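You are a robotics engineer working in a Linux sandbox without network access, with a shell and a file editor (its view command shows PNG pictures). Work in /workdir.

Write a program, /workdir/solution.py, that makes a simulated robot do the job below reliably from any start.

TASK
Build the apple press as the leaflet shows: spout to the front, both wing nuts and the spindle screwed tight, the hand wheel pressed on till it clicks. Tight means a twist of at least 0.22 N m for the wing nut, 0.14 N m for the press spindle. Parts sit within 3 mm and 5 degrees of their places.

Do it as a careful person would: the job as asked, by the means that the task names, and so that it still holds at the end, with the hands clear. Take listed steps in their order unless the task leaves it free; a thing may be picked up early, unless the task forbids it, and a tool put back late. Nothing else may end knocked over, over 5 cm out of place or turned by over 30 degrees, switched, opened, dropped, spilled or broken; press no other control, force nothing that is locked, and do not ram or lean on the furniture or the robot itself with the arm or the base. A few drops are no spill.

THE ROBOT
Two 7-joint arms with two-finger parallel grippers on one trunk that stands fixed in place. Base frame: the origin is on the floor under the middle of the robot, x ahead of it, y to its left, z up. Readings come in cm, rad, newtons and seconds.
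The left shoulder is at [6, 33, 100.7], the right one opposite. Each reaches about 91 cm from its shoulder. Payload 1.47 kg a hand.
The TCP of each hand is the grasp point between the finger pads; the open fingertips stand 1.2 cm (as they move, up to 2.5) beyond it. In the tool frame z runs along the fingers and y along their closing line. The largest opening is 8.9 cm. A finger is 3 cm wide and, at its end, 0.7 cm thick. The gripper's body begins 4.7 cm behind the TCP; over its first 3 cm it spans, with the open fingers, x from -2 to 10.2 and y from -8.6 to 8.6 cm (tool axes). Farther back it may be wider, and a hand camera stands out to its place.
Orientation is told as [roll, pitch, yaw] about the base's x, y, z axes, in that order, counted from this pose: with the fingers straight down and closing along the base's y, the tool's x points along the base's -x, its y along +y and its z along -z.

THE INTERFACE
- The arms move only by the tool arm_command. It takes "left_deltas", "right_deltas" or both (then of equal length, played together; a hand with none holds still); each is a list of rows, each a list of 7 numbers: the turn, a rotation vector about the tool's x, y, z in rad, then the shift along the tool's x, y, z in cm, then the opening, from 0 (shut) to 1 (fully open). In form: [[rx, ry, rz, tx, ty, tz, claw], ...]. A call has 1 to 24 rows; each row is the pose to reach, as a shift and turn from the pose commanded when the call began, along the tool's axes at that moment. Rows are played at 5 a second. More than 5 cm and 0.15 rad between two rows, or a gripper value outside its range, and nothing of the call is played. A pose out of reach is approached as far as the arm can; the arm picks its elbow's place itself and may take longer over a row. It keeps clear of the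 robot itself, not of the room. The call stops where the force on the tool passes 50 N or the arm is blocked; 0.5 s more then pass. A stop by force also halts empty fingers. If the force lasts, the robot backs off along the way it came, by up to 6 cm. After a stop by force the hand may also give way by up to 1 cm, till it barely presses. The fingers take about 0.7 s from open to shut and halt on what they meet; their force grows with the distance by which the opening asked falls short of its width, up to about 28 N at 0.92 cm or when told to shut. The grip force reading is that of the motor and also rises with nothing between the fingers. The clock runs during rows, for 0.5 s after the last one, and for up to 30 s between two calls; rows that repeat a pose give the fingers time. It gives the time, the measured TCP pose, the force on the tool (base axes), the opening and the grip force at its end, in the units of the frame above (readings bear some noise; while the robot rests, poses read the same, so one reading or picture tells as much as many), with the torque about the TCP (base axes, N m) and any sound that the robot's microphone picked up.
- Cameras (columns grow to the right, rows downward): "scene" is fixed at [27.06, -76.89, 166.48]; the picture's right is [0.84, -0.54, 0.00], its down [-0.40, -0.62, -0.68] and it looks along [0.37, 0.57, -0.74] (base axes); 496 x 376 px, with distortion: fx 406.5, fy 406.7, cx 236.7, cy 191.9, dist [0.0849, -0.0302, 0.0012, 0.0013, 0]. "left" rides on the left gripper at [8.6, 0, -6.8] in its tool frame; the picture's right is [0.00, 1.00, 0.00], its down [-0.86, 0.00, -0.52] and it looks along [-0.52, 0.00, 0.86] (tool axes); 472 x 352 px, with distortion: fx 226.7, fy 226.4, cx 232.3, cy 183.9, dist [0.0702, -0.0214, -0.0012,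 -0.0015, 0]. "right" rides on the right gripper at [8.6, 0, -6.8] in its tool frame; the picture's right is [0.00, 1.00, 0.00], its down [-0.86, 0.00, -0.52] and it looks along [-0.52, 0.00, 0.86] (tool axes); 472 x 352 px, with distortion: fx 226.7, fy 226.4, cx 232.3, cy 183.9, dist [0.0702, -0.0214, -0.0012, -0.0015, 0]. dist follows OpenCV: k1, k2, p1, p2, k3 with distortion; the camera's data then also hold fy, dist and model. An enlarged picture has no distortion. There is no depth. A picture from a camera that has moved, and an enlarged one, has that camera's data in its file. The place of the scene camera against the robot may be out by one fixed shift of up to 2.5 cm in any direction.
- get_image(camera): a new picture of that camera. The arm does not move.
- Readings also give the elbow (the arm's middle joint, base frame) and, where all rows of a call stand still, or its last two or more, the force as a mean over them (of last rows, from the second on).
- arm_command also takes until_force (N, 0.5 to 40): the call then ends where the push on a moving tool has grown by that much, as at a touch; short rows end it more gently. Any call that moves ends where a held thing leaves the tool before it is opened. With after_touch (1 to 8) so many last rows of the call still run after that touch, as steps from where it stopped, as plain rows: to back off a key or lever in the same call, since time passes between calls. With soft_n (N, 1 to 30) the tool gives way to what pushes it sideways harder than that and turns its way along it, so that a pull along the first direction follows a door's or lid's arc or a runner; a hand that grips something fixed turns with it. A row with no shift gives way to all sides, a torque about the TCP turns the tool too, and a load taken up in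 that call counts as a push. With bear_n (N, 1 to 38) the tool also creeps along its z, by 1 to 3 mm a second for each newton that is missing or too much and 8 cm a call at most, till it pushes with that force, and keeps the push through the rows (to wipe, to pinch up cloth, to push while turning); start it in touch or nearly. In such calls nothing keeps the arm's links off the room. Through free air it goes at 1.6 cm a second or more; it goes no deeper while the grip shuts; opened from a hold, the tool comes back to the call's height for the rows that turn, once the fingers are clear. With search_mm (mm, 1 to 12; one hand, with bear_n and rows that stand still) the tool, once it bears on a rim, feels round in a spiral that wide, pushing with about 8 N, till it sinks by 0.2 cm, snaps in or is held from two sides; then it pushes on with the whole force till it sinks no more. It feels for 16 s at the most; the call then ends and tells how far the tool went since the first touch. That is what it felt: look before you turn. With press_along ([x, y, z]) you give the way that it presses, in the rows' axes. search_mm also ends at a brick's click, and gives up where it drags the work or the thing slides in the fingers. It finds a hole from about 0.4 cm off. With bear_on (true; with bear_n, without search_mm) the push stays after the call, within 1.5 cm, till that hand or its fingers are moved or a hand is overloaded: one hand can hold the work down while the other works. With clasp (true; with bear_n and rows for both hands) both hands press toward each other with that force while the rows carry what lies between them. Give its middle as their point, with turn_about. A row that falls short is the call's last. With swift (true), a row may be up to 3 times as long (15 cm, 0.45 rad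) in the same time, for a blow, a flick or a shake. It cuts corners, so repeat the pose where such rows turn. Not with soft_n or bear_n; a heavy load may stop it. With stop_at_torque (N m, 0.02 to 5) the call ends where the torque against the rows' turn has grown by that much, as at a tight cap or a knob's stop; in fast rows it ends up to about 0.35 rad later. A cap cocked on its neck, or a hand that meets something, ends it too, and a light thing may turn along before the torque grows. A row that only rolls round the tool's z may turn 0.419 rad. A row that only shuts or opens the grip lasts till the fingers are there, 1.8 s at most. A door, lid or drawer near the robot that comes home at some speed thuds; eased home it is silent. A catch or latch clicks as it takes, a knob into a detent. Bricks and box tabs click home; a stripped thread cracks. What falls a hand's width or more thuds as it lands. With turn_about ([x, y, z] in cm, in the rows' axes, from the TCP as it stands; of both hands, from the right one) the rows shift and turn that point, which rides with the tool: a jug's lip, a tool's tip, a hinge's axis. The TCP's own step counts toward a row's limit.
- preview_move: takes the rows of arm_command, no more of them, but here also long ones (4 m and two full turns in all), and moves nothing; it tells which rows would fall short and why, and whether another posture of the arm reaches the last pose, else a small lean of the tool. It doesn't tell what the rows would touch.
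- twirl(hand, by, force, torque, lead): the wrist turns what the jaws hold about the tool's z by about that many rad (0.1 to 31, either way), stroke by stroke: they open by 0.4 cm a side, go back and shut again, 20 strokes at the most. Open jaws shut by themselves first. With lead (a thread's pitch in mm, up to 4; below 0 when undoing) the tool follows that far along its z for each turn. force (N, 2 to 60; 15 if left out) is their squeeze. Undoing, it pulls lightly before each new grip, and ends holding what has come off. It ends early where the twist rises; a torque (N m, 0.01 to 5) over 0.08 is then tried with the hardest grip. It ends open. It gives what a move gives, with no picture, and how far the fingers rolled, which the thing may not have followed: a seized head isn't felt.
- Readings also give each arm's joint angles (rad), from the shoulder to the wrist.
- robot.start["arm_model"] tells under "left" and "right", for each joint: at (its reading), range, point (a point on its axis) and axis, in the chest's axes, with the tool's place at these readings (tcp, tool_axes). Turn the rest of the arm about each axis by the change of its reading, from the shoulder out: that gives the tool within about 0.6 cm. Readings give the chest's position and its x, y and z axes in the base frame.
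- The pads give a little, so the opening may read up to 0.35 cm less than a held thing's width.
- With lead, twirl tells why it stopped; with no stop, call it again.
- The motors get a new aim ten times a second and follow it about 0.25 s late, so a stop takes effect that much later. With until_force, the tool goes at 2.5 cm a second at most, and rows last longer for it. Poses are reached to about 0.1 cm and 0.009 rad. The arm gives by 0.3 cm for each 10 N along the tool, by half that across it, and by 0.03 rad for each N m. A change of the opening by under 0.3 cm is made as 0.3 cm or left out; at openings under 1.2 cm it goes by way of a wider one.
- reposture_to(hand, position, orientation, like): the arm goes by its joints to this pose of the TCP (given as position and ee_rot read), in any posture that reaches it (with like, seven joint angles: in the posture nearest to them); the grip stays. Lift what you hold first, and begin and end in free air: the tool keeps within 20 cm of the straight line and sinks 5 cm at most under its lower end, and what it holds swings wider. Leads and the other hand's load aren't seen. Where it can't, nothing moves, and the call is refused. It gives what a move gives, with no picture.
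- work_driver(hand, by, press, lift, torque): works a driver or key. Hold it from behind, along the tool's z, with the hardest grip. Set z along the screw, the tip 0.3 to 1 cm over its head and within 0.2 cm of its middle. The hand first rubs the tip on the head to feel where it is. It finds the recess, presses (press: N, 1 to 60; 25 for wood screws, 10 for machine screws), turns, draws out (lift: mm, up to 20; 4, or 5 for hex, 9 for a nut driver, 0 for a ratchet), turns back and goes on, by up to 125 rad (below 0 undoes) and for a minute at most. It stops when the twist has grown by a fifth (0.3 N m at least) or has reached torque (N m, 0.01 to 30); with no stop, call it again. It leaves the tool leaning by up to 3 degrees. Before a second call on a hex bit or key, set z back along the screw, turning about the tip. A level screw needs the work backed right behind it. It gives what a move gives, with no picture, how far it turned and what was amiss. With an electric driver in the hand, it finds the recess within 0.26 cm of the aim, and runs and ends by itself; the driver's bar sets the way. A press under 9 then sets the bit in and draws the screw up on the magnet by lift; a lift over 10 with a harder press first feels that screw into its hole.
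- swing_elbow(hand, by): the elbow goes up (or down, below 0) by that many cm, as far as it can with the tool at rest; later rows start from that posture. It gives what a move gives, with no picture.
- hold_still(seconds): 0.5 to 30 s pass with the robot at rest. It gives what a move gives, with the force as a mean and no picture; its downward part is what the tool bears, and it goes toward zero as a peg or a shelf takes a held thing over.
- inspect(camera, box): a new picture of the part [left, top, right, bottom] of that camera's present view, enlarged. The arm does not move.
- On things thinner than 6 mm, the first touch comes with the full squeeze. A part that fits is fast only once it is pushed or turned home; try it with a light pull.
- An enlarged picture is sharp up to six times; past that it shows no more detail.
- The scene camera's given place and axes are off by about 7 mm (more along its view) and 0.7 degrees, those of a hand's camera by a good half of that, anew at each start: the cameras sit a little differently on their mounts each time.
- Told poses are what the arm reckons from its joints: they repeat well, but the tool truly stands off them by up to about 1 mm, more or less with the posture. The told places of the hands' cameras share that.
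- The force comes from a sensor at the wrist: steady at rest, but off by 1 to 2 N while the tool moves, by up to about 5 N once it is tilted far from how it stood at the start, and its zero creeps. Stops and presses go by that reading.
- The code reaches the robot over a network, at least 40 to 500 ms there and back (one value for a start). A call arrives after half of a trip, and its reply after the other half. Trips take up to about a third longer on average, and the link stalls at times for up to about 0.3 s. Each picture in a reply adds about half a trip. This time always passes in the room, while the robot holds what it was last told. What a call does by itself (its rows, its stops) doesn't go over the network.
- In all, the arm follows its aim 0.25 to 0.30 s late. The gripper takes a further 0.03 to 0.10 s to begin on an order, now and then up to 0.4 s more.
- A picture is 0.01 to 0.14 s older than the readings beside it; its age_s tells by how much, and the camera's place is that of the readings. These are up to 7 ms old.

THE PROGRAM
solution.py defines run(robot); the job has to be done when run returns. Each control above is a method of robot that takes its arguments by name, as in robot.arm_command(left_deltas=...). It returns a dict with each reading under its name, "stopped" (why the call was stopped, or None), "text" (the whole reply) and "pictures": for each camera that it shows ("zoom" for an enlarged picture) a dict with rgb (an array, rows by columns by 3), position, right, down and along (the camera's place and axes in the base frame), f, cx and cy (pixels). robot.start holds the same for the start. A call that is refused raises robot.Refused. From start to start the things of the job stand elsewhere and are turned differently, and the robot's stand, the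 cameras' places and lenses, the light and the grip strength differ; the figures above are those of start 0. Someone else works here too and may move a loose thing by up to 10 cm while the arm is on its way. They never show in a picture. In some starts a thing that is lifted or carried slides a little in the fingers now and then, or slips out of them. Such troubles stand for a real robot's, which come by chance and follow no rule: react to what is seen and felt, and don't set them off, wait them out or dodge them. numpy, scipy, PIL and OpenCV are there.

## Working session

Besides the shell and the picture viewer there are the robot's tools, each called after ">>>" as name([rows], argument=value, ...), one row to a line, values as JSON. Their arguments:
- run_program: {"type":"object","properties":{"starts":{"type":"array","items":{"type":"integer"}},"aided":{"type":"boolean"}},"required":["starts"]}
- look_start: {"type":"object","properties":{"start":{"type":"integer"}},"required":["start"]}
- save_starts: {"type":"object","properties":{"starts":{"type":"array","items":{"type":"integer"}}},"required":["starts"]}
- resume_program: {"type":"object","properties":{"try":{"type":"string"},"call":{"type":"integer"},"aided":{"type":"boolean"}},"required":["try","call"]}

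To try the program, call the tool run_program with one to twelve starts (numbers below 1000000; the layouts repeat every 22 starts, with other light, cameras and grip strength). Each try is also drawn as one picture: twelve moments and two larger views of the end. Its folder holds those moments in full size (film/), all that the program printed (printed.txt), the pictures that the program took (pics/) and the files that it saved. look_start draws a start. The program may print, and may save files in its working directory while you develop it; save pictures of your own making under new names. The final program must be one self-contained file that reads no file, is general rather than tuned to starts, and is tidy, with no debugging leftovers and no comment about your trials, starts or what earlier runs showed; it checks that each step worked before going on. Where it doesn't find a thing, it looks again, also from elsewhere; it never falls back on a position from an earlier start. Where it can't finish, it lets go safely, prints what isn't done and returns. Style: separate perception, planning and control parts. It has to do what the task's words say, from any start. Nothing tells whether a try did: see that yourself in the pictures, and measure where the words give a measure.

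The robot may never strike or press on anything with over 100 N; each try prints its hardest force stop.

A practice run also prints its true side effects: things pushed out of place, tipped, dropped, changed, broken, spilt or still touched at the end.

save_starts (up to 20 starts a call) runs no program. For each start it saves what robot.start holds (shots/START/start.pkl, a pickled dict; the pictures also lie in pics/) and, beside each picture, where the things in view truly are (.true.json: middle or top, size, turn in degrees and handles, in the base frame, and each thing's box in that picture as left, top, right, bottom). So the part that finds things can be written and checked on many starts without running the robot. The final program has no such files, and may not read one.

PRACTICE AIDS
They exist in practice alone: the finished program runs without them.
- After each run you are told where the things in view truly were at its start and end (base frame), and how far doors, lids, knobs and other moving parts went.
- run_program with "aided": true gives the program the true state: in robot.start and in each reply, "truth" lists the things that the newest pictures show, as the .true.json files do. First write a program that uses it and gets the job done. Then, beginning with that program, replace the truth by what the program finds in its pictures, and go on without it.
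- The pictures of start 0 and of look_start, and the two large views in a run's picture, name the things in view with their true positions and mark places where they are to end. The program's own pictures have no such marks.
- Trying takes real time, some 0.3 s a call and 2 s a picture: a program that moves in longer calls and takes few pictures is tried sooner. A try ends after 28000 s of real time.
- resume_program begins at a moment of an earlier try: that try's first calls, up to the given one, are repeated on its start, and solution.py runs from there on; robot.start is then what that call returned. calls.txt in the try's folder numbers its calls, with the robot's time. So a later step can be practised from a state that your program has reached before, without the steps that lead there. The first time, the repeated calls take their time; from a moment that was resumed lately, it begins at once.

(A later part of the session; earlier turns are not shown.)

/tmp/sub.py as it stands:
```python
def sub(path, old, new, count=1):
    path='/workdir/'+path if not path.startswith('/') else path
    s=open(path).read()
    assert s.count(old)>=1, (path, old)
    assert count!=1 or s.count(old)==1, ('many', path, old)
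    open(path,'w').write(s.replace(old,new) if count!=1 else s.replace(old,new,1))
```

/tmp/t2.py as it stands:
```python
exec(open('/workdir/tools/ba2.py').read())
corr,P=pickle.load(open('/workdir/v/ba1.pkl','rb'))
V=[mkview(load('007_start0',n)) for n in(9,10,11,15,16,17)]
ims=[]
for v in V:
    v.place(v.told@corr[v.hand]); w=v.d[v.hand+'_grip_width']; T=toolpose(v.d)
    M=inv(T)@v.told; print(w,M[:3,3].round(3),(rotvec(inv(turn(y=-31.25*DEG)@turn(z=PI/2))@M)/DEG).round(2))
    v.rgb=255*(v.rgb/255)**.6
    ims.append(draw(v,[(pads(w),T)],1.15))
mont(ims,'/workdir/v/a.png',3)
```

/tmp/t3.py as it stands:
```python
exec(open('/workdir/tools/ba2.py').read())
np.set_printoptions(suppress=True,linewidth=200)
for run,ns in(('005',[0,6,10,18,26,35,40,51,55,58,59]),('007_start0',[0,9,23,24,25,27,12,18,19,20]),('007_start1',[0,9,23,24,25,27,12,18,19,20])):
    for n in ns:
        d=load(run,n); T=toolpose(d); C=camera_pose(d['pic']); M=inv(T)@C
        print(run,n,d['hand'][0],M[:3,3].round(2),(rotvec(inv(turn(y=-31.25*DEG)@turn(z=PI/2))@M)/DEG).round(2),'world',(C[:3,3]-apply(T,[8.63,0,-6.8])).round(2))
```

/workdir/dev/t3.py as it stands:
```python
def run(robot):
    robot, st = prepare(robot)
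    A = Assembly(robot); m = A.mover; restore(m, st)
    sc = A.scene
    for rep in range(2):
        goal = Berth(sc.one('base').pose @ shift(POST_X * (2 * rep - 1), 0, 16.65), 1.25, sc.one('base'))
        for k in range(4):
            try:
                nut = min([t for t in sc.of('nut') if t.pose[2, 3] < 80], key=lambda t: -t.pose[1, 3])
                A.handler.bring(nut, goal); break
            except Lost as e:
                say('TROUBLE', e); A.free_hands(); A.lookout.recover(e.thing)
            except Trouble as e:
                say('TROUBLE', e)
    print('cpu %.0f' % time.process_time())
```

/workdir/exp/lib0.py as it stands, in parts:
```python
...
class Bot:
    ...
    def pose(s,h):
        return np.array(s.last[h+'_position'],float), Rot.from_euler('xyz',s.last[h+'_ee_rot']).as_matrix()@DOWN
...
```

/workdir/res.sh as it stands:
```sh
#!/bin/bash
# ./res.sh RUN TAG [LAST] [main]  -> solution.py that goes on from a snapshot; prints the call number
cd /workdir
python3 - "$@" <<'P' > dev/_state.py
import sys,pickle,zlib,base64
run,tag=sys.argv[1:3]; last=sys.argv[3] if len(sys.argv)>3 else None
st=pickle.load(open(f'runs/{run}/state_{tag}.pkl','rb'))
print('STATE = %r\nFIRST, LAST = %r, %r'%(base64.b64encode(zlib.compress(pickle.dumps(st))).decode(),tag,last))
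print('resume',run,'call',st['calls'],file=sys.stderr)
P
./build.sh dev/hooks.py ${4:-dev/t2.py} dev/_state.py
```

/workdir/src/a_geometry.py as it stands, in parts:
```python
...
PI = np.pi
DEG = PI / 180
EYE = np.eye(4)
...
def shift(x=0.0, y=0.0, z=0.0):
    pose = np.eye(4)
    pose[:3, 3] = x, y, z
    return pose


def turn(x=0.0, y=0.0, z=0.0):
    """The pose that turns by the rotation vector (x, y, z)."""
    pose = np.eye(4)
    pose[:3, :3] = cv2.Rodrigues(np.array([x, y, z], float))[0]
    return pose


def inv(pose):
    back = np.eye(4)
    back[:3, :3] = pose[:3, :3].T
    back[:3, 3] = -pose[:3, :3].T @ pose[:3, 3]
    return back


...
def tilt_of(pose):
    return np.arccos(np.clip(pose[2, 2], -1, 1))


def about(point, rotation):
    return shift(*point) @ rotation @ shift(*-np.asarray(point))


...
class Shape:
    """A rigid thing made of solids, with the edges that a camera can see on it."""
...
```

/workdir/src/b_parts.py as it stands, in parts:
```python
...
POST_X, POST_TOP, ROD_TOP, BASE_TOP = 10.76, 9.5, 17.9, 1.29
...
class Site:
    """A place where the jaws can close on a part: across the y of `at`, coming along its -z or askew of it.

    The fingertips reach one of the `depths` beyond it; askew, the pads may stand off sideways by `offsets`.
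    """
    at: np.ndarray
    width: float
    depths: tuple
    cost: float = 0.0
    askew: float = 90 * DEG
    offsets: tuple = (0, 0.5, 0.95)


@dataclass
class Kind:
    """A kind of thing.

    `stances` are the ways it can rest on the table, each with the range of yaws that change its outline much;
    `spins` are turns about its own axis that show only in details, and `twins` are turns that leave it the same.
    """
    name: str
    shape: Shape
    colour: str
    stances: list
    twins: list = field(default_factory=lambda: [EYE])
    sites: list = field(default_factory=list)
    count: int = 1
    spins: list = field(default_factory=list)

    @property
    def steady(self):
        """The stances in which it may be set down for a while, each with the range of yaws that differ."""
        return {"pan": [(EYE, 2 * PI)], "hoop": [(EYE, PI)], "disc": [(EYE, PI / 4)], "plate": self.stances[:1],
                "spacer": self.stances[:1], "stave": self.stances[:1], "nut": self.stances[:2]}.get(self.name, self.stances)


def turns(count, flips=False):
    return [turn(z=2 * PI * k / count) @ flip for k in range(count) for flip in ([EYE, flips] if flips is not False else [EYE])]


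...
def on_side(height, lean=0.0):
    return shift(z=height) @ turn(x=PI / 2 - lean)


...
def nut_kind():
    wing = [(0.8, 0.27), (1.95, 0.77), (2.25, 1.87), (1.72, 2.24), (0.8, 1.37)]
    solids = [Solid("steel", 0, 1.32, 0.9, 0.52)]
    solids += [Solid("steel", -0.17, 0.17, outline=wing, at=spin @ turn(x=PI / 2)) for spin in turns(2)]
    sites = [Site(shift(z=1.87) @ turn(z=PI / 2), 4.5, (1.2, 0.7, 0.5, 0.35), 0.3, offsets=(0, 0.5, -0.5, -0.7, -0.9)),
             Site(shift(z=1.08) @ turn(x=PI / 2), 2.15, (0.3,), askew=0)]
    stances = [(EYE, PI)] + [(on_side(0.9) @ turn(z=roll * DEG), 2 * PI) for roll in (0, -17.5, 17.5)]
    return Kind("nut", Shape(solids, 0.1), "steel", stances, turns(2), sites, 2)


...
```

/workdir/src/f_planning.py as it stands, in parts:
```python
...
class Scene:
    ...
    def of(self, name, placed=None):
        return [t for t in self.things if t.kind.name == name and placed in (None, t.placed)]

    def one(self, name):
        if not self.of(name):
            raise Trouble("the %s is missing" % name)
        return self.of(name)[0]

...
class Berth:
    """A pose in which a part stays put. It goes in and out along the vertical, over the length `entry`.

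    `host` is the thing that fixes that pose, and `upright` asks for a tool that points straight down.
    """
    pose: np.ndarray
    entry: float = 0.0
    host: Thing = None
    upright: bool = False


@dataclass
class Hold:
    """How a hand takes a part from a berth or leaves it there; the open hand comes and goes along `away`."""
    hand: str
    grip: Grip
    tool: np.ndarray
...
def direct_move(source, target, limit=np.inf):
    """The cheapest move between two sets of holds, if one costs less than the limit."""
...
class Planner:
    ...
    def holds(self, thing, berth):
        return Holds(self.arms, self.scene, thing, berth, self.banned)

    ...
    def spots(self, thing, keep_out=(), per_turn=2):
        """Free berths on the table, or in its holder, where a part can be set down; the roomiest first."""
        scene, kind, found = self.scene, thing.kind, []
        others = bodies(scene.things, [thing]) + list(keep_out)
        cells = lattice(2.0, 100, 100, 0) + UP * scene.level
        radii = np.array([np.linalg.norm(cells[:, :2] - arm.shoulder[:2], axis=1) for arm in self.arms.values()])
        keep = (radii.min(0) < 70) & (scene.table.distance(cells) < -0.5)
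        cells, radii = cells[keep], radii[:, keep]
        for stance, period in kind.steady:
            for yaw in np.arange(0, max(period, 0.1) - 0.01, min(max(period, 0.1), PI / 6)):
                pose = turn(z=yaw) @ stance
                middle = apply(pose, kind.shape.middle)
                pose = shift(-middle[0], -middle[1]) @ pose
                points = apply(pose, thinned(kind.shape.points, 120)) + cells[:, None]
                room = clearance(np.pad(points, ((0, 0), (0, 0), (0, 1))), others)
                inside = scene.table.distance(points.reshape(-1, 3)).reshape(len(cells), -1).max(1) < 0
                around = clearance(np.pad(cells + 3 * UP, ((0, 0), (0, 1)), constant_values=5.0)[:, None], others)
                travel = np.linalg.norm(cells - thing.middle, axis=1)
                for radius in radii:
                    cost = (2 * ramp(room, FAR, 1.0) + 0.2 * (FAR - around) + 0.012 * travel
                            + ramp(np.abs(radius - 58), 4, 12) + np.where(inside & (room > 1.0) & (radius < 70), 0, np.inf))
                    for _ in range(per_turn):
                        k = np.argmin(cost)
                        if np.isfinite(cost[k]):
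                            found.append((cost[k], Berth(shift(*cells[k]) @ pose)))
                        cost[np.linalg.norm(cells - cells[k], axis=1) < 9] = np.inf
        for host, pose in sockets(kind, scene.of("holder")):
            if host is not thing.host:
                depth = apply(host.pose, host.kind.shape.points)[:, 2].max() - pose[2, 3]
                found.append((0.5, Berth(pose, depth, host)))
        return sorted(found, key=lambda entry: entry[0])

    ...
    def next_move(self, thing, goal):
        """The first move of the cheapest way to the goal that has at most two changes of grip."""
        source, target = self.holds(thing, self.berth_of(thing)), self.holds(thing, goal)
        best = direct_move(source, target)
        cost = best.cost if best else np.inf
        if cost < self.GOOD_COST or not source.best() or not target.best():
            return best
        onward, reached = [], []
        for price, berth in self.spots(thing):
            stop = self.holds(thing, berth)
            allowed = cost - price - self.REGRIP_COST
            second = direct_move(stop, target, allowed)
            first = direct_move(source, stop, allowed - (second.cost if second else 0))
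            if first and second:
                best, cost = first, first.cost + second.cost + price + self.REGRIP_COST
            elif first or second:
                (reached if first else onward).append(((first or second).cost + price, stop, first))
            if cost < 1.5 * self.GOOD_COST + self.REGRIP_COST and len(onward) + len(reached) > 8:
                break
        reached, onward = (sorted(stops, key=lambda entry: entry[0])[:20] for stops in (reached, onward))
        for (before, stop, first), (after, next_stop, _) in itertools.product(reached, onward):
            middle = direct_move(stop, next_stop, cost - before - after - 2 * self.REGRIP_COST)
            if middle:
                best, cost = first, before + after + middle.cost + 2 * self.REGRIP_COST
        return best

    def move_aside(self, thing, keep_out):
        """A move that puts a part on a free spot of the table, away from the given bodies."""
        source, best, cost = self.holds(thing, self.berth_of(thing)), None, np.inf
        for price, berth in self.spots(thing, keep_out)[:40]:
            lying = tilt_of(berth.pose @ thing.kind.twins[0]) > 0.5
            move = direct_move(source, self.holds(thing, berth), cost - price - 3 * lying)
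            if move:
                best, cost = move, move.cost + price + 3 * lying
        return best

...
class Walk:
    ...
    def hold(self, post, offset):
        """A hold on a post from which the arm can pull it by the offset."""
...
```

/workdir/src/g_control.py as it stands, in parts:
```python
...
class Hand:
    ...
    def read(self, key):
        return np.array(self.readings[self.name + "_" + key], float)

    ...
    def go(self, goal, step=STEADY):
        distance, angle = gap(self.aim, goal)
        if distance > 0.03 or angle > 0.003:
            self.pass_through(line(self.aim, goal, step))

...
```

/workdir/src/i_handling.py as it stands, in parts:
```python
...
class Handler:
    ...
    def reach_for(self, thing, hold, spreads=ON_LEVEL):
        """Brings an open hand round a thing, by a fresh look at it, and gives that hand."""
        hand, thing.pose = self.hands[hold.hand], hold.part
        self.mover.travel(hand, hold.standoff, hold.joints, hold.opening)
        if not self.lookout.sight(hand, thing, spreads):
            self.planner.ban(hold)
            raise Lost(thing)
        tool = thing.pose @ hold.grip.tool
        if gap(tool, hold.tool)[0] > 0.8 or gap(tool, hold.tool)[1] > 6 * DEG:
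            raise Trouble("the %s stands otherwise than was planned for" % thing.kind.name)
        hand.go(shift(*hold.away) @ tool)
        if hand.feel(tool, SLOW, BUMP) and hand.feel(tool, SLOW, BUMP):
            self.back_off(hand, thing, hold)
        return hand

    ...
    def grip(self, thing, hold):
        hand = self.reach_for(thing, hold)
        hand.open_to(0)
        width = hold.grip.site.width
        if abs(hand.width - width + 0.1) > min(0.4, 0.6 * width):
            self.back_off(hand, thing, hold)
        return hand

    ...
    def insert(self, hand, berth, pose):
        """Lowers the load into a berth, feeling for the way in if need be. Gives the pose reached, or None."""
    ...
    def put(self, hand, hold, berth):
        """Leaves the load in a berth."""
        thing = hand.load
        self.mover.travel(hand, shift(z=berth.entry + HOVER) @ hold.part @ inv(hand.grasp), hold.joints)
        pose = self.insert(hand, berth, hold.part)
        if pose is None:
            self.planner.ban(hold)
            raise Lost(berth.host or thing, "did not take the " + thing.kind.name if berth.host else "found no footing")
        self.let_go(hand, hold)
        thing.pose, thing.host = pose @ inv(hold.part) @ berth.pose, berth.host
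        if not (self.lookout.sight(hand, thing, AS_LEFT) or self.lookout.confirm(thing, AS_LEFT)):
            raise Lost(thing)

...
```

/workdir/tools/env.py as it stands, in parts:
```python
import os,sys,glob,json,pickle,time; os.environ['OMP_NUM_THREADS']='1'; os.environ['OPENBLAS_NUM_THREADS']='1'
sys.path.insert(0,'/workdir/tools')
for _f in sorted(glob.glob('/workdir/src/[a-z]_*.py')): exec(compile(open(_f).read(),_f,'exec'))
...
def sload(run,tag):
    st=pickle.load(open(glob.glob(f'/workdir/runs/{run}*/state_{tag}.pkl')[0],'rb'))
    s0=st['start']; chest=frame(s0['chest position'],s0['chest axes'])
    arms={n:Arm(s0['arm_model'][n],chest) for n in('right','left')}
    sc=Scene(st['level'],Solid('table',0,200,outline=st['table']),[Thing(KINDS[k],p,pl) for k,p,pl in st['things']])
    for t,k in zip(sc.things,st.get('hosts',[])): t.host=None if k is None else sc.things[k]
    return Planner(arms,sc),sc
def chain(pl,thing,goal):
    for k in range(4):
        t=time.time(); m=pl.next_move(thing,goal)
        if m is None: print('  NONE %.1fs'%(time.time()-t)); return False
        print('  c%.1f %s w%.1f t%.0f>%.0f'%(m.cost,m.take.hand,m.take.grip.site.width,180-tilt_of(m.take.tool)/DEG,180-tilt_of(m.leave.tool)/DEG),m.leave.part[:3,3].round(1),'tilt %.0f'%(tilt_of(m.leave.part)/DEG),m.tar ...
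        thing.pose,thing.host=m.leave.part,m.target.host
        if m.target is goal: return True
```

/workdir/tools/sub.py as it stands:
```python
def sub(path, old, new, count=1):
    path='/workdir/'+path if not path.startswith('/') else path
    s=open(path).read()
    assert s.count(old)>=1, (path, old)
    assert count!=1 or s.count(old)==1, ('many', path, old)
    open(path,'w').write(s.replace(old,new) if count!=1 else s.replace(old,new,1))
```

```bash
cd /workdir && python3 - <<'P'
import sys; sys.path.insert(0,'/workdir/tools')
from sub import sub
b='src/b_parts.py'
sub(b,'''    sites = [Site(shift(z=1.87) @ turn(z=PI / 2), 4.5, (1.2, 0.7, 0.5, 0.35), 0.3, offsets=(0, 0.5, -0.5, -0.7, -0.9)),
             Site(shift(z=1.08) @ turn(x=PI / 2), 2.15, (0.3,), askew=0)]
    stances = [(EYE, PI)] + [(on_side(0.9) @ turn(z=roll * DEG), 2 * PI) for roll in (0, -17.5, 17.5)]
    return Kind("nut", Shape(solids, 0.1), "steel", stances, turns(2), sites, 2)''',
'''    rolls = [turn(z=-17.5 * DEG), turn(z=17.5 * DEG)]
    sites = [Site(shift(z=1.87) @ turn(z=PI / 2), 4.5, (1.2, 0.7, 0.5, 0.35), offsets=(0, 0.5, -0.5, -0.7, -0.9))]
    sites += [Site(roll @ shift(z=2.2) @ turn(z=PI / 2) @ turn(y=side * PI / 2), 4.4, (0.74,), 2.0, 0, sink=0.4)
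              for roll in rolls for side in (-1, 1)]
    stances = [(EYE, PI)] + [(on_side(0.9) @ roll, 2 * PI) for roll in [EYE] + rolls]
    return Kind("nut", Shape(solids, 0.1), "steel", stances, turns(2), sites, 2, tipped=[about((0, 0.9, 0), turn(x=-32 * DEG))])''')
sub(b,'''"nut": self.stances[:2]}''','''"nut": self.stances[:1]}''')
sub(b,'''    The fingertips reach one of the `depths` beyond it; askew, the pads may stand off sideways by `offsets`.
''','''    The fingertips reach one of the `depths` beyond it; askew, the pads may stand off sideways by `offsets`.
    With `sink`, they are lowered that much more, so as to sweep the table as they shut.
''')
sub(b,'''    offsets: tuple = (0, 0.5, 0.95)
''','''    offsets: tuple = (0, 0.5, 0.95)
    sink: float = 0.0
''')
sub(b,'''    `spins` are turns about its own axis that show only in details, and `twins` are turns that leave it the same.
''','''    `spins` are turns about its own axis that show only in details, and `twins` are turns that leave it the same.
    `tipped` lists leaning poses from which it falls upright when it is let go.
''')
sub(b,'''    spins: list = field(default_factory=list)

''','''    spins: list = field(default_factory=list)
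    tipped: list = field(default_factory=list)

''')
f='src/f_planning.py'
sub(f,'''    `host` is the thing that fixes that pose, and `upright` asks for a tool that points straight down.
    """
    pose: np.ndarray
    entry: float = 0.0
    host: Thing = None
    upright: bool = False
''','''    `host` is the thing that fixes that pose, and `upright` asks for a tool that points straight down.
    A part that is let go leaning falls into the pose `fallen`.
    """
    pose: np.ndarray
    entry: float = 0.0
    host: Thing = None
    upright: bool = False
    fallen: np.ndarray = None

    @property
    def rest(self):
        return self.pose if self.fallen is None else self.fallen
''')
sub(f,'''        for stance, period in kind.steady:
''','''        for stance, period, lean in [(*entry, None) for entry in kind.steady] + [(EYE, 2 * PI, lean) for lean in kind.tipped]:
''')
sub(f,'''                            found.append((cost[k], Berth(shift(*cells[k]) @ pose)))
''','''                            rest = shift(*cells[k]) @ pose
                            found.append((cost[k], Berth(rest) if lean is None else Berth(rest @ lean, fallen=rest)))
''')
sub(f,'''            second = direct_move(stop, target, allowed)
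''','''            rest = stop if berth.fallen is None else self.holds(thing, Berth(berth.fallen))
            second = direct_move(rest, target, allowed)
''')
sub(f,'''.append(((first or second).cost + price, stop, first))''','''.append(((first or second).cost + price, rest if first else stop, first))''')
sub(f,'''            lying = tilt_of(berth.pose @ thing.kind.twins[0]) > 0.5
''','''            lying = tilt_of(berth.rest) > 0.5
''')
sub(f,'''self.spots(thing, keep_out)[:40]''','''self.spots(thing, keep_out)[:60]''')
i='src/i_handling.py'
sub(i,'''pose @ inv(hold.part) @ berth.pose, berth.host''','''pose @ inv(hold.part) @ berth.rest, berth.host''')
sub(i,'''        hand.go(shift(*hold.away) @ tool)
        if hand.feel''','''        tool = shift(z=-hold.grip.site.sink) @ tool
        hand.go(shift(*hold.away) @ tool)
        if hand.feel''')
P
cat > /tmp/pl.py <<'P'
exec(open('/workdir/tools/env.py').read())
for tag in ('cross_beam','base_within_reach'):
  pl,sc=sload('025_start0',tag)
  nut=max(sc.of('nut'),key=lambda t:t.pose[1,3]); p0=nut.pose.copy()
  base=sc.one('base')
  goals={'rod1':Berth(base.pose@shift(POST_X,0,16.65),1.25,base),'rod2':Berth(base.pose@shift(-POST_X,0,16.65),1.25,base)}
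  for name,goal in goals.items():
    for roll in (0,-17.5):
      print(name,roll); nut.pose=p0@turn(z=roll*DEG); nut.host=None; chain(pl,nut,goal)
P
python3 /tmp/pl.py
```

```text
rod1 0
  c3.5 right w4.5 t0>58 [ 54.  -57.9  74.5] tilt 32 False 3.2s
  c0.7 right w4.5 t10>23 [63.  -2.1 90.7] tilt 0 True 0.2s
rod1 -17.5
  c9.2 right w4.4 t0>60 [ 53.9 -58.1  74.5] tilt 32 False 3.6s
  c0.7 right w4.5 t10>23 [63.  -2.1 90.7] tilt 0 True 0.2s
rod2 0
  c3.5 right w4.5 t0>58 [ 54.  -57.9  74.5] tilt 32 False 3.0s
  c0.6 right w4.5 t10>23 [ 67.8 -23.1  90.7] tilt 0 True 0.2s
rod2 -17.5
  c9.2 right w4.4 t0>60 [ 53.9 -58.1  74.5] tilt 32 False 3.5s
  c0.6 right w4.5 t10>23 [ 67.8 -23.1  90.7] tilt 0 True 0.1s
rod1 0
  c7.8 right w4.5 t15>43 [ 59.9 -34.1  74.5] tilt 32 False 5.6s
  c1.7 right w4.5 t17>15 [63.1 -2.1 90.7] tilt 0 True 0.3s
rod1 -17.5
  c9.2 right w4.4 t0>60 [ 59.9 -34.1  74.5] tilt 32 False 4.6s
  c0.8 right w4.5 t2>30 [63.1 -2.1 90.7] tilt 0 True 0.2s
rod2 0
  c7.8 right w4.5 t15>43 [ 59.9 -34.1  74.5] tilt 32 False 5.6s
  c1.6 right w4.5 t17>15 [ 67.8 -23.1  90.7] tilt 0 True 0.3s
rod2 -17.5
  c9.2 right w4.4 t0>60 [ 59.9 -34.1  74.5] tilt 32 False 4.5s
  c0.7 right w4.5 t2>30 [ 67.8 -23.1  90.7] tilt 0 True 0.2s
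```

```bash
cd /workdir && ./res.sh 025_start0 base_within_reach none dev/t3.py
```

```text
2643 solution.py
resume 025_start0 call 168
```

>>> resume_program(try="025_start0", call=168, aided=false)

```text
start 0: the program ran to its end; ended at 621 s after 83 calls; force stops 0; side effects: none; picture: runs/028_start0/film.png
truly, at the start (base frame, cm): apple press base middle [72.4, -10.9, 82.9], turned 94.0 degrees; juice pan middle [80.3, 15.4, 75.2], turned -83.0 degrees; basket disc middle [79.8, -34.1, 75.6], turned -89.0 degrees; basket stave middle [52.5, 25.3, 78.3], turned -88.0 degrees; basket stave middle [52.6, 20.7, 78.3], turned -88.0 degrees; basket stave middle [52.8, 16.1, 78.3], turned -88.0 degrees; basket stave middle [52.9, 11.5, 78.3], turned -88.0 degrees; basket stave middle [58.9, 25.5, 78.3], turned -88.0 degrees; basket stave middle [59.0, 20.9, 78.3], turned -88.0 degrees; basket stave middle [59.2, 16.3, 78.3], turned -88.0 degrees; basket stave middle [59.3, 11.7, 78.3], turned -88.0 degrees; basket hoop middle [85.1, -52.9, 74.8], turned 51.0 degrees; pressing plate middle [70.4, 37.3, 77.1], turned 35.0 degrees; cross beam middle [57.4, -6.3, 75.6], turned 87.0 degrees; brass spacer middle [67.6, -33.7, 76.0], turned -13.0 degrees; brass spacer middle [86.0, -14.4, 76.0], turned 73.0 degrees
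truly, at the end (base frame, cm): apple press base middle [65.5, -12.7, 82.9], turned 103.0 degrees; juice pan middle [80.3, 15.4, 75.2], turned -83.0 degrees; basket disc middle [79.8, -34.1, 75.6], turned -89.0 degrees; basket stave middle [52.5, 25.3, 78.3], turned -88.0 degrees; basket stave middle [52.6, 20.7, 78.3], turned -88.0 degrees; basket stave middle [52.8, 16.1, 78.3], turned -88.0 degrees; basket stave middle [52.9, 11.5, 78.3], turned -88.0 degrees; basket stave middle [58.9, 25.5, 78.3], turned -88.0 degrees; basket stave middle [59.0, 20.9, 78.3], turned -88.0 degrees; basket stave middle [59.2, 16.3, 78.3], turned -88.0 degrees; basket stave middle [59.3, 11.7, 78.3], turned -88.0 degrees; basket hoop middle [85.1, -52.9, 74.8], turned 51.0 degrees; pressing plate middle [70.4, 37.3, 77.1], turned 35.0 degrees; cross beam middle [56.0, -60.1, 75.6], turned -90.0 degrees; brass spacer middle [67.6, -33.7, 76.0], turned -13.0 degrees; brass spacer middle [86.0, -14.4, 76.0], turned 73.0 degrees
cpu 30
```

```bash
cd /workdir && ls runs | tail -1 && W=190 ./lg 028 | grep -v until_force
```

```text
028_start0
[168] routable nut c7.8 right w4.5 t15>43 [58.91 -33.69 74.91] y-89.9 t90.0 -> [59.88 -34.07 74.49] y120.0 t32.0 None
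[173] refit nut sup 0.50 n278 [0.015 0.008 0.] [-0. -0. 0.01] 
[173] TROUBLE the nut stands otherwise than was planned for
[173] routable nut c9.4 right w4.4 t0>60 [58.94 -33.69 74.91] y-89.3 t90.0 -> [59.93 -34.12 74.49] y150.0 t32.0 None
[177] refit nut sup 0.87 n286 [-0.043 -0.011 0.] [-0. 0. 0.2] 
[182] grasp nut sup 0.89 n290 tool-frame [0.013 -0.024 0.001] [-0.01 0.01 0.65] w 4.47 
[189] grasp nut sup 0.89 n290 tool-frame [-0.003 -0.005 -0.001] [-0.01 -0.02 0.27] w 4.47 
[191] lower nut proud 0.04 [0.027 0.004 0.042] [-0.33 -0.03 0.26] [-2. 0. 0.] [-0.02 -0.22 0.26] 
[194] refit nut sup 0.75 n327 [-0.081 -0.024 0.] [0. 0. 1.09] 
[194] routable nut c0.1 right w4.5 t0>0 [59.92 -34.02 74.01] y-28.9 t0.0 -> [67.82 -23.11 90.66] y-77.3 t0.0 base
[199] refit nut sup 0.87 n297 [0.013 -0.046 0.] [0. 0. 1.87] 
[204] grasp nut sup 0.91 n288 tool-frame [-0.015 0.008 -0.] [-0.02 -0.02 -0.06] w 4.56 
[208] grasp nut sup 0.90 n288 tool-frame [-0.001 0.003 -0.] [-0.02 0. 0.] w 4.56 
[209] refit base sup 0.62 n592 [-0.015 -0.031 0.007] [0. 0. -0.05] 
[211] lower nut proud 0.00 [0.053 -0.062 0.004] [-0.16 -0.01 0.04] [-0.4 -0.4 -0.8] [-0.01 -0.15 0.] 
[214] refit nut sup 0.87 n291 [0.075 -0.049 0.] [-0. 0. 0.17] 
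[214] routable nut c9.3 right w4.5 t22>36 [59. -42.46 74.91] y73.2 t90.0 -> [59.88 -33.93 74.49] y60.0 t32.0 None
[218] refit nut sup 0.77 n261 [0.015 0.061 0.] [-0. 0. 0.56] 
[223] grasp nut sup 0.66 n262 tool-frame [0.017 0.004 0.001] [0. -0.01 0.2] w 4.59 
[227] grasp nut sup 0.78 n262 tool-frame [-0.003 0.003 0.001] [-0. -0.03 0.13] w 4.59 
[229] lower nut proud 0.00 [0.072 -0.009 0.004] [-0.17 -0.07 -0.11] [0.3 -0.5 -0.9] [0.18 0.09 -0.03] 
[232] refit nut sup 0.76 n276 [0.468 -0.033 0.] [-0. 0. 0.37] 
[232] routable nut c0.0 right w4.5 t0>0 [60.47 -34.03 74.01] y-119.6 t0.0 -> [63.07 -2.15 90.67] y-77.3 t0.0 base
[236] refit nut sup 0.82 n300 [-0.014 0.009 0.] [-0. 0. 3.56] 
[241] grasp nut sup 0.87 n288 tool-frame [-0.009 0.004 0.] [-0.01 -0.01 0.02] w 4.56 
[245] grasp nut sup 0.93 n288 tool-frame [-0.001 0.001 -0.] [0. 0.03 0.09] w 4.56 
[246] refit base sup 0.59 n652 [0.044 -0.031 0.023] [0. 0. 0.17] 
[248] lower nut proud -0.01 [0.032 0.074 -0.01] [0.18 -0.04 0.13] [-1. 0.4 -0.7] [0.04 -0.2 0.01] 
[251] refit nut sup 0.91 n291 [0.039 0.071 0.] [0. 0. 0.03] 
```

```bash
cd /workdir && ls && wc -l src/*.py dev/*.py && cat build.sh res.sh lg tb fl && cat dev/t2.py dev/hooks.py
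```

```text
__pycache__
build.sh
dev
exp
fl
lg
pics
res.sh
runs
shots
solution.py
src
src_bak025
start0
tb
tools
v
v_old
   259 src/a_geometry.py
   241 src/b_parts.py
   302 src/c_fitting.py
   253 src/d_finding.py
   105 src/e_kinematics.py
   557 src/f_planning.py
   207 src/g_control.py
   215 src/h_lookout.py
   195 src/i_handling.py
   147 src/j_assembly.py
    39 dev/_m.py
     2 dev/_state.py
    21 dev/e1.py
    21 dev/e2.py
   145 dev/hooks.py
    12 dev/t1.py
    18 dev/t2.py
    15 dev/t3.py
  2754 total
#!/bin/bash
# ./build.sh            -> final solution.py
# ./build.sh dev/x.py.. -> solution.py with development hooks appended
cd /workdir
cat src/[a-z]_*.py "$@" > solution.py
python3 -m py_compile solution.py && wc -l solution.py
#!/bin/bash
# ./res.sh RUN TAG [LAST] [main]  -> solution.py that goes on from a snapshot; prints the call number
cd /workdir
python3 - "$@" <<'P' > dev/_state.py
import sys,pickle,zlib,base64
run,tag=sys.argv[1:3]; last=sys.argv[3] if len(sys.argv)>3 else None
st=pickle.load(open(f'runs/{run}/state_{tag}.pkl','rb'))
print('STATE = %r\nFIRST, LAST = %r, %r'%(base64.b64encode(zlib.compress(pickle.dumps(st))).decode(),tag,last))
print('resume',run,'call',st['calls'],file=sys.stderr)
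P
./build.sh dev/hooks.py ${4:-dev/t2.py} dev/_state.py
#!/bin/bash
# lg RUN [from-call] [to-call]: event log without travel lines
grep -v travel /workdir/runs/$1*/log.txt | awk -v a=${2:-0} -v b=${3:-99999} '{n=$1; gsub(/[][]/,"",n); if (n+0==0 || (n+0>=a && n+0<=b)) print}' | tr -s ' ' | sed 's/\[ /[/g; s/ \]/]/g; s/(true tilt 0)//; s/arm_command //' | cut -c1-${W:-230}
#!/bin/bash
# tb RUN [N]: each trouble with the N lines before it
W=${W:-170} ./lg $1 | grep -v "have \|SNAPSHOT" | sed "s/{'until_force': \([0-9.]*\)} -> stopped in row/uf\1 row/; s/ (\(right\|left\) hand)//" | grep -B${2:-4} "TROUBLE\|END" | cut -c1-${W:-170}
#!/bin/bash
awk -v a=$2 -v b=$3 '{n=$1; gsub(/[][]/,"",n); if (n+0>=a && n+0<=b) print}' /workdir/runs/$1*/full.txt | tr -s ' ' | sed 's/\[ /[/g; s/, / /g; s/arm_ //' | cut -c1-190
def run(robot):
    robot, st = prepare(robot)
    A = Assembly(robot); m = A.mover; restore(m, st)
    try:
        if not st:
            m.unfold(); A.lookout.get_bearings(); snapshot(m, 'found')
            for t in A.scene.things: say('have', t.kind.name, ps(t.pose), vs_truth(t))
        taken = []
        for step in A.steps:
            placed = [t for t in A.scene.of(step.part, True) if t not in taken]
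            if not placed: break
            goal = A.scene.one(step.host).pose @ step.place if step.host else placed[0].pose
            t = min(placed, key=lambda t: gap(t.pose, goal)[0]); taken.append(t)
            A.fitted[step] = A.finished[step] = t; t.host = A.scene.one(step.host) if step.host else None
        A.go_on(); A.withdraw()
    except (Trouble, SystemExit) as e:
        import traceback; say('END', repr(e), [f.name + ':%d' % f.lineno for f in traceback.extract_tb(e.__traceback__)][-4:])
    print('undone', [s.title for s in A.undone()][:1], 'cpu %.0f' % time.process_time())


# ---- development hooks ----
import pickle, time, base64, zlib
np.set_printoptions(suppress=True, linewidth=220, precision=3)
class Dev:
    calls = 0; n = 0; truth = {}; keep = True; log = None; full = None
def say(*a):
    t = ' '.join(str(x) for x in a)
    if Dev.log is None: Dev.log = open('log.txt', 'w')
    Dev.log.write('[%d] %s\n' % (Dev.calls, t)); Dev.log.flush()
class Spy:
    def __init__(s, robot): s._r = robot; s.start = robot.start; s.Refused = robot.Refused; s.note(robot.start)
    def note(s, reply):
        if reply.get('truth'): Dev.truth = reply['truth']
    def __getattr__(s, name):
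        f = getattr(s._r, name)
        def g(**k):
            Dev.calls += 1
            try: r = f(**k)
            except s._r.Refused as e:
                say('REFUSED', name, e); raise
            s.note(r)
            h = k.get('hand') or ('left' if 'left_deltas' in k else 'right' if 'right_deltas' in k else None)
            if h:
                if Dev.full is None: Dev.full = open('full.txt', 'w')
                rows = k.get(h + '_deltas')
                Dev.full.write('[%d] t%.1f %s %s %s -> %s %s w%s F%s T%s g%s\n' % (Dev.calls, r['t'], h[0], name[:4], ('n%d %s' % (len(rows), np.round(rows[-1], 3))) if rows else '', r[h + '_position'], r[h + '_ee_rot'], r[h + '_grip_width'], r[h + '_ft_force'], r[h + '_ft_torque'], r[h + '_gripper_force'])); Dev.full.flush()
            lines = [l for l in r.get('text', '').split('\n') if l and not l.startswith(('left_', 'right_', 'chest', 't:', 'truth')) and 'joints allow a turn' not in l and 'times; it has an f' not in l]
            if lines:
                say(name, {a: b for a, b in k.items() if 'deltas' not in a and a not in ('position', 'orientation', 'like')}, '->', ' | '.join(lines).replace("the force on the tool changed by as much as was asked; the commanded pose now lies on the row's line, as far along as the tool got", 'TOUCH')[:420])
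            return r
        return g
def true_poses(name):
    out = []
    for t in Dev.truth or []:
        if t['name'].split()[-1] == name:
            P = shift(*t['centre'][:2], t['foot_top_z'][0]) @ turn(z=t['yaw'] * DEG)
            out.append((P @ shift(0, 1.6) if name == 'pan' else P, t))
    return out
def vs_truth(thing, pose=None):
    pose = thing.pose if pose is None else pose
    T = true_poses(thing.kind.name)
    if not T: return ''
    mid = apply(pose, thing.kind.shape.middle)
    if thing.kind.name == 'pan': mid = apply(pose, (0, -1.6, 1.2))
    P, t = min(T, key=lambda e: np.linalg.norm(np.array(e[1]['centre']) - mid))
    per = {'disc': 45, 'wheel': 72, 'pan': 360, 'base': 360}.get(thing.kind.name, 180)
    return 'err %s yaw %.1f (true tilt %s)' % (np.round(mid - t['centre'], 2), wrap(yaw_of(pose) / DEG - t['yaw'], per), t.get('tilt'))
def ps(p): return '%s y%.1f t%.1f' % (np.round(p[:3, 3], 2), yaw_of(p) / DEG, tilt_of(p) / DEG)
def dp(a, b):
    return '%s %s' % (np.round(b[:3, 3] - a[:3, 3], 3), np.round(rotvec(b @ inv(a)) / DEG, 2))
def overlay(view, items, tag):
    if not Dev.keep: return
    im = cv2.resize(np.clip(view.rgb[:, :, ::-1], 0, 255).astype('u1'), None, fx=1, fy=1)
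    for sh, po in items:
        P, _ = view.contour(sh, po, [o for o in items if o[1] is not po])
        for x, y in view.project(P): cv2.circle(im, (int(round(x * 16)), int(round(y * 16))), 8, (0, 255, 0), -1, cv2.LINE_AA, 4)
    cv2.putText(im, '%d %s' % (Dev.calls, tag), (3, 14), cv2.FONT_HERSHEY_SIMPLEX, 0.5, (0, 255, 255), 1)
    cv2.imwrite('o%04d_%s.jpg' % (Dev.calls, tag), im, [cv2.IMWRITE_JPEG_QUALITY, 88])
_look = Hand.look
def look(self, *a, **k):
    v = Dev.view = _look(self, *a, **k)
    if Dev.keep:
        pickle.dump(dict(rgb=np.clip(v.rgb / np.float32(self.balance) + .5, 0, 255).astype('u1'), f=v.f, cx=v.centre[0], cy=v.centre[1], tool=self.pose, mount=self.mount, balance=self.balance, width=self.width, distance=v.scale * v.f,
                         things=[(t.kind.name, t.pose, t.placed) for t in Dev.scene.things], truth=Dev.truth), open('v%04d.pkl' % Dev.calls, 'wb'))
    return v
Hand.look = look
_refit = Lookout.refit
def refit(self, hand, thing, *a, **k):
    v, f = _refit(self, hand, thing, *a, **k)
    say('refit', thing.kind.name, 'sup %.2f n%d' % (f.support, f.count), dp(thing.pose, f.pose), vs_truth(thing, f.pose))
    overlay(v, [(thing.kind.shape, f.pose)] + bodies(self.scene.things, [thing]), 'fit_' + thing.kind.name)
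    return v, f
Lookout.refit = refit
_cg = Lookout.check_grasp
def check_grasp(self, hand, *a, **k):
    g = hand.grasp; f = _cg(self, hand, *a, **k)
    say('grasp', hand.load.kind.name, 'sup %.2f n%d' % (f.support, f.count), 'tool-frame', dp(g, hand.grasp), 'w', hand.width, vs_truth(hand.load))
    overlay(Dev.view, bodies(self.scene.things), 'held_' + hand.load.kind.name)
    return f
Lookout.check_grasp = check_grasp
_tr = Mover._travel
def _travel(self, hand, goal, joints, *a):
    c = Dev.calls; _tr(self, hand, goal, joints, *a)
    say('travel', hand.name, np.round(goal[:3, 3], 1), 'calls', Dev.calls - c, 'miss', dp(goal, hand.pose), 'dq %.2f' % np.abs(hand.joints - joints).max())
Mover._travel = _travel
def snapshot(mover, tag):
    sc = mover.scene
    st = dict(level=sc.level, table=sc.table.outline, things=[(t.kind.name, t.pose, t.placed) for t in sc.things], hosts=[sc.things.index(t.host) if t.host in sc.things else None for t in sc.things], calls=Dev.calls,
              hands={n: (h.mount, h.balance, h.claw) for n, h in mover.hands.items()}, start={k: v for k, v in Dev.start.items() if k in ('arm_model', 'chest position', 'chest axes')},
              lens={n: h.lens for n, h in mover.hands.items()}, readings={k: v for k, v in mover.readings.items() if k.startswith(('left_', 'right_'))})
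    pickle.dump(st, open('state_%s.pkl' % tag, 'wb')); say('SNAPSHOT', tag)
STATE = None
def prepare(robot):
    robot = Spy(robot)
    st = pickle.loads(zlib.decompress(base64.b64decode(STATE))) if STATE else None
    if st:
        robot.start = {**st['readings'], **robot.start, **st['start'], 'pictures': {n: {**l, 'rgb': np.zeros((352, 472, 3))} for n, l in st['lens'].items()}}
        Dev.calls = st['calls']
    Dev.start = robot.start
    return robot, st
def restore(mover, st):
    Dev.scene = sc = mover.scene
    if st:
        sc.level, sc.table = st['level'], Solid('table', 0, 200, outline=st['table'])
        sc.things += [Thing(KINDS[k], p, pl) for k, p, pl in st['things']]
        for t, k in zip(sc.things, st.get('hosts', [])): t.host = None if k is None else sc.things[k]
        for n, h in mover.hands.items(): h.mount, h.balance, h.claw = st['hands'][n]

_pt = Hand.pass_through
def pass_through(self, poses, **k):
    q = self.joints
    try: _pt(self, poses, **k)
    except Trouble:
        say('NOT ARRIVED', self.name, ps(self.pose), dp(self.pose, poses[-1]), 'q0', q, 'q', self.joints, 'ik', self.arm.solve(poses[-1])); raise
Hand.pass_through = pass_through
def wrapped(cls, name, note):
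    f = getattr(cls, name)
    def g(self, *a, **k):
        r = f(self, *a, **k); t = note(self, r, *a, **k)
        if t: say(name, t)
        return r
    setattr(cls, name, g)
def ft(h): return '%s %s' % (h.read("ft_force"), h.read("ft_torque"))
wrapped(Handler, 'lower', lambda s, r, hand, pose, entry: '%s proud %.2f %s %s %s' % (hand.load.kind.name, r, dp(pose, hand.load.pose), ft(hand), vs_truth(hand.load)))
wrapped(Hand, 'seek', lambda s, r, *a: ps(s.load.pose) + ft(s))
wrapped(Lookout, 'sight', lambda s, r, hand, thing, *a, **k: None if r else 'NOT SEEN ' + thing.kind.name)
wrapped(Lookout, 'study', lambda s, r, thing: '%s %s %s' % (thing.kind.name, r, ps(s.scene.things[-1].pose if r else thing.pose)))
wrapped(Lookout, 'look_near', lambda s, r, kind, *a: '%s %s' % (kind.name, r))
wrapped(Planner, 'routable', lambda s, m, thing, plan: '%s c%.1f %s w%.1f t%.0f>%.0f %s -> %s %s' % (thing.kind.name, m.cost, m.take.hand, m.take.grip.site.width, 180 - tilt_of(m.take.tool) / DEG, 180 - tilt_of(m.leave.tool) / DEG, ps(m.take.part), ps(m.leave.part), m.target.host and m.target.host.kind.name))
wrapped(Assembly, 'fit_part', lambda s, t, step: 'misfit ' + dp(t.host.pose @ shift(z=step.travel) @ step.place, t.pose))
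_work = Assembly.work_on
def work_on(self, step):
    say('=====', step.title, 'cpu %.0f' % time.process_time())
    try: _work(self, step)
    except Trouble as e:
        import traceback; say('TROUBLE', repr(e), [f.name + ':%d' % f.lineno for f in traceback.extract_tb(e.__traceback__)][-4:])
        Dev.troubles += 1
        if Dev.troubles > MAX_TROUBLES: raise SystemExit
        raise
    snapshot(self.mover, step.title.replace(' ', '_'))
    if step.title.replace(' ', '_') == LAST: raise SystemExit
Assembly.work_on = work_on
Dev.troubles, MAX_TROUBLES, FIRST, LAST = 0, 6, None, None
```

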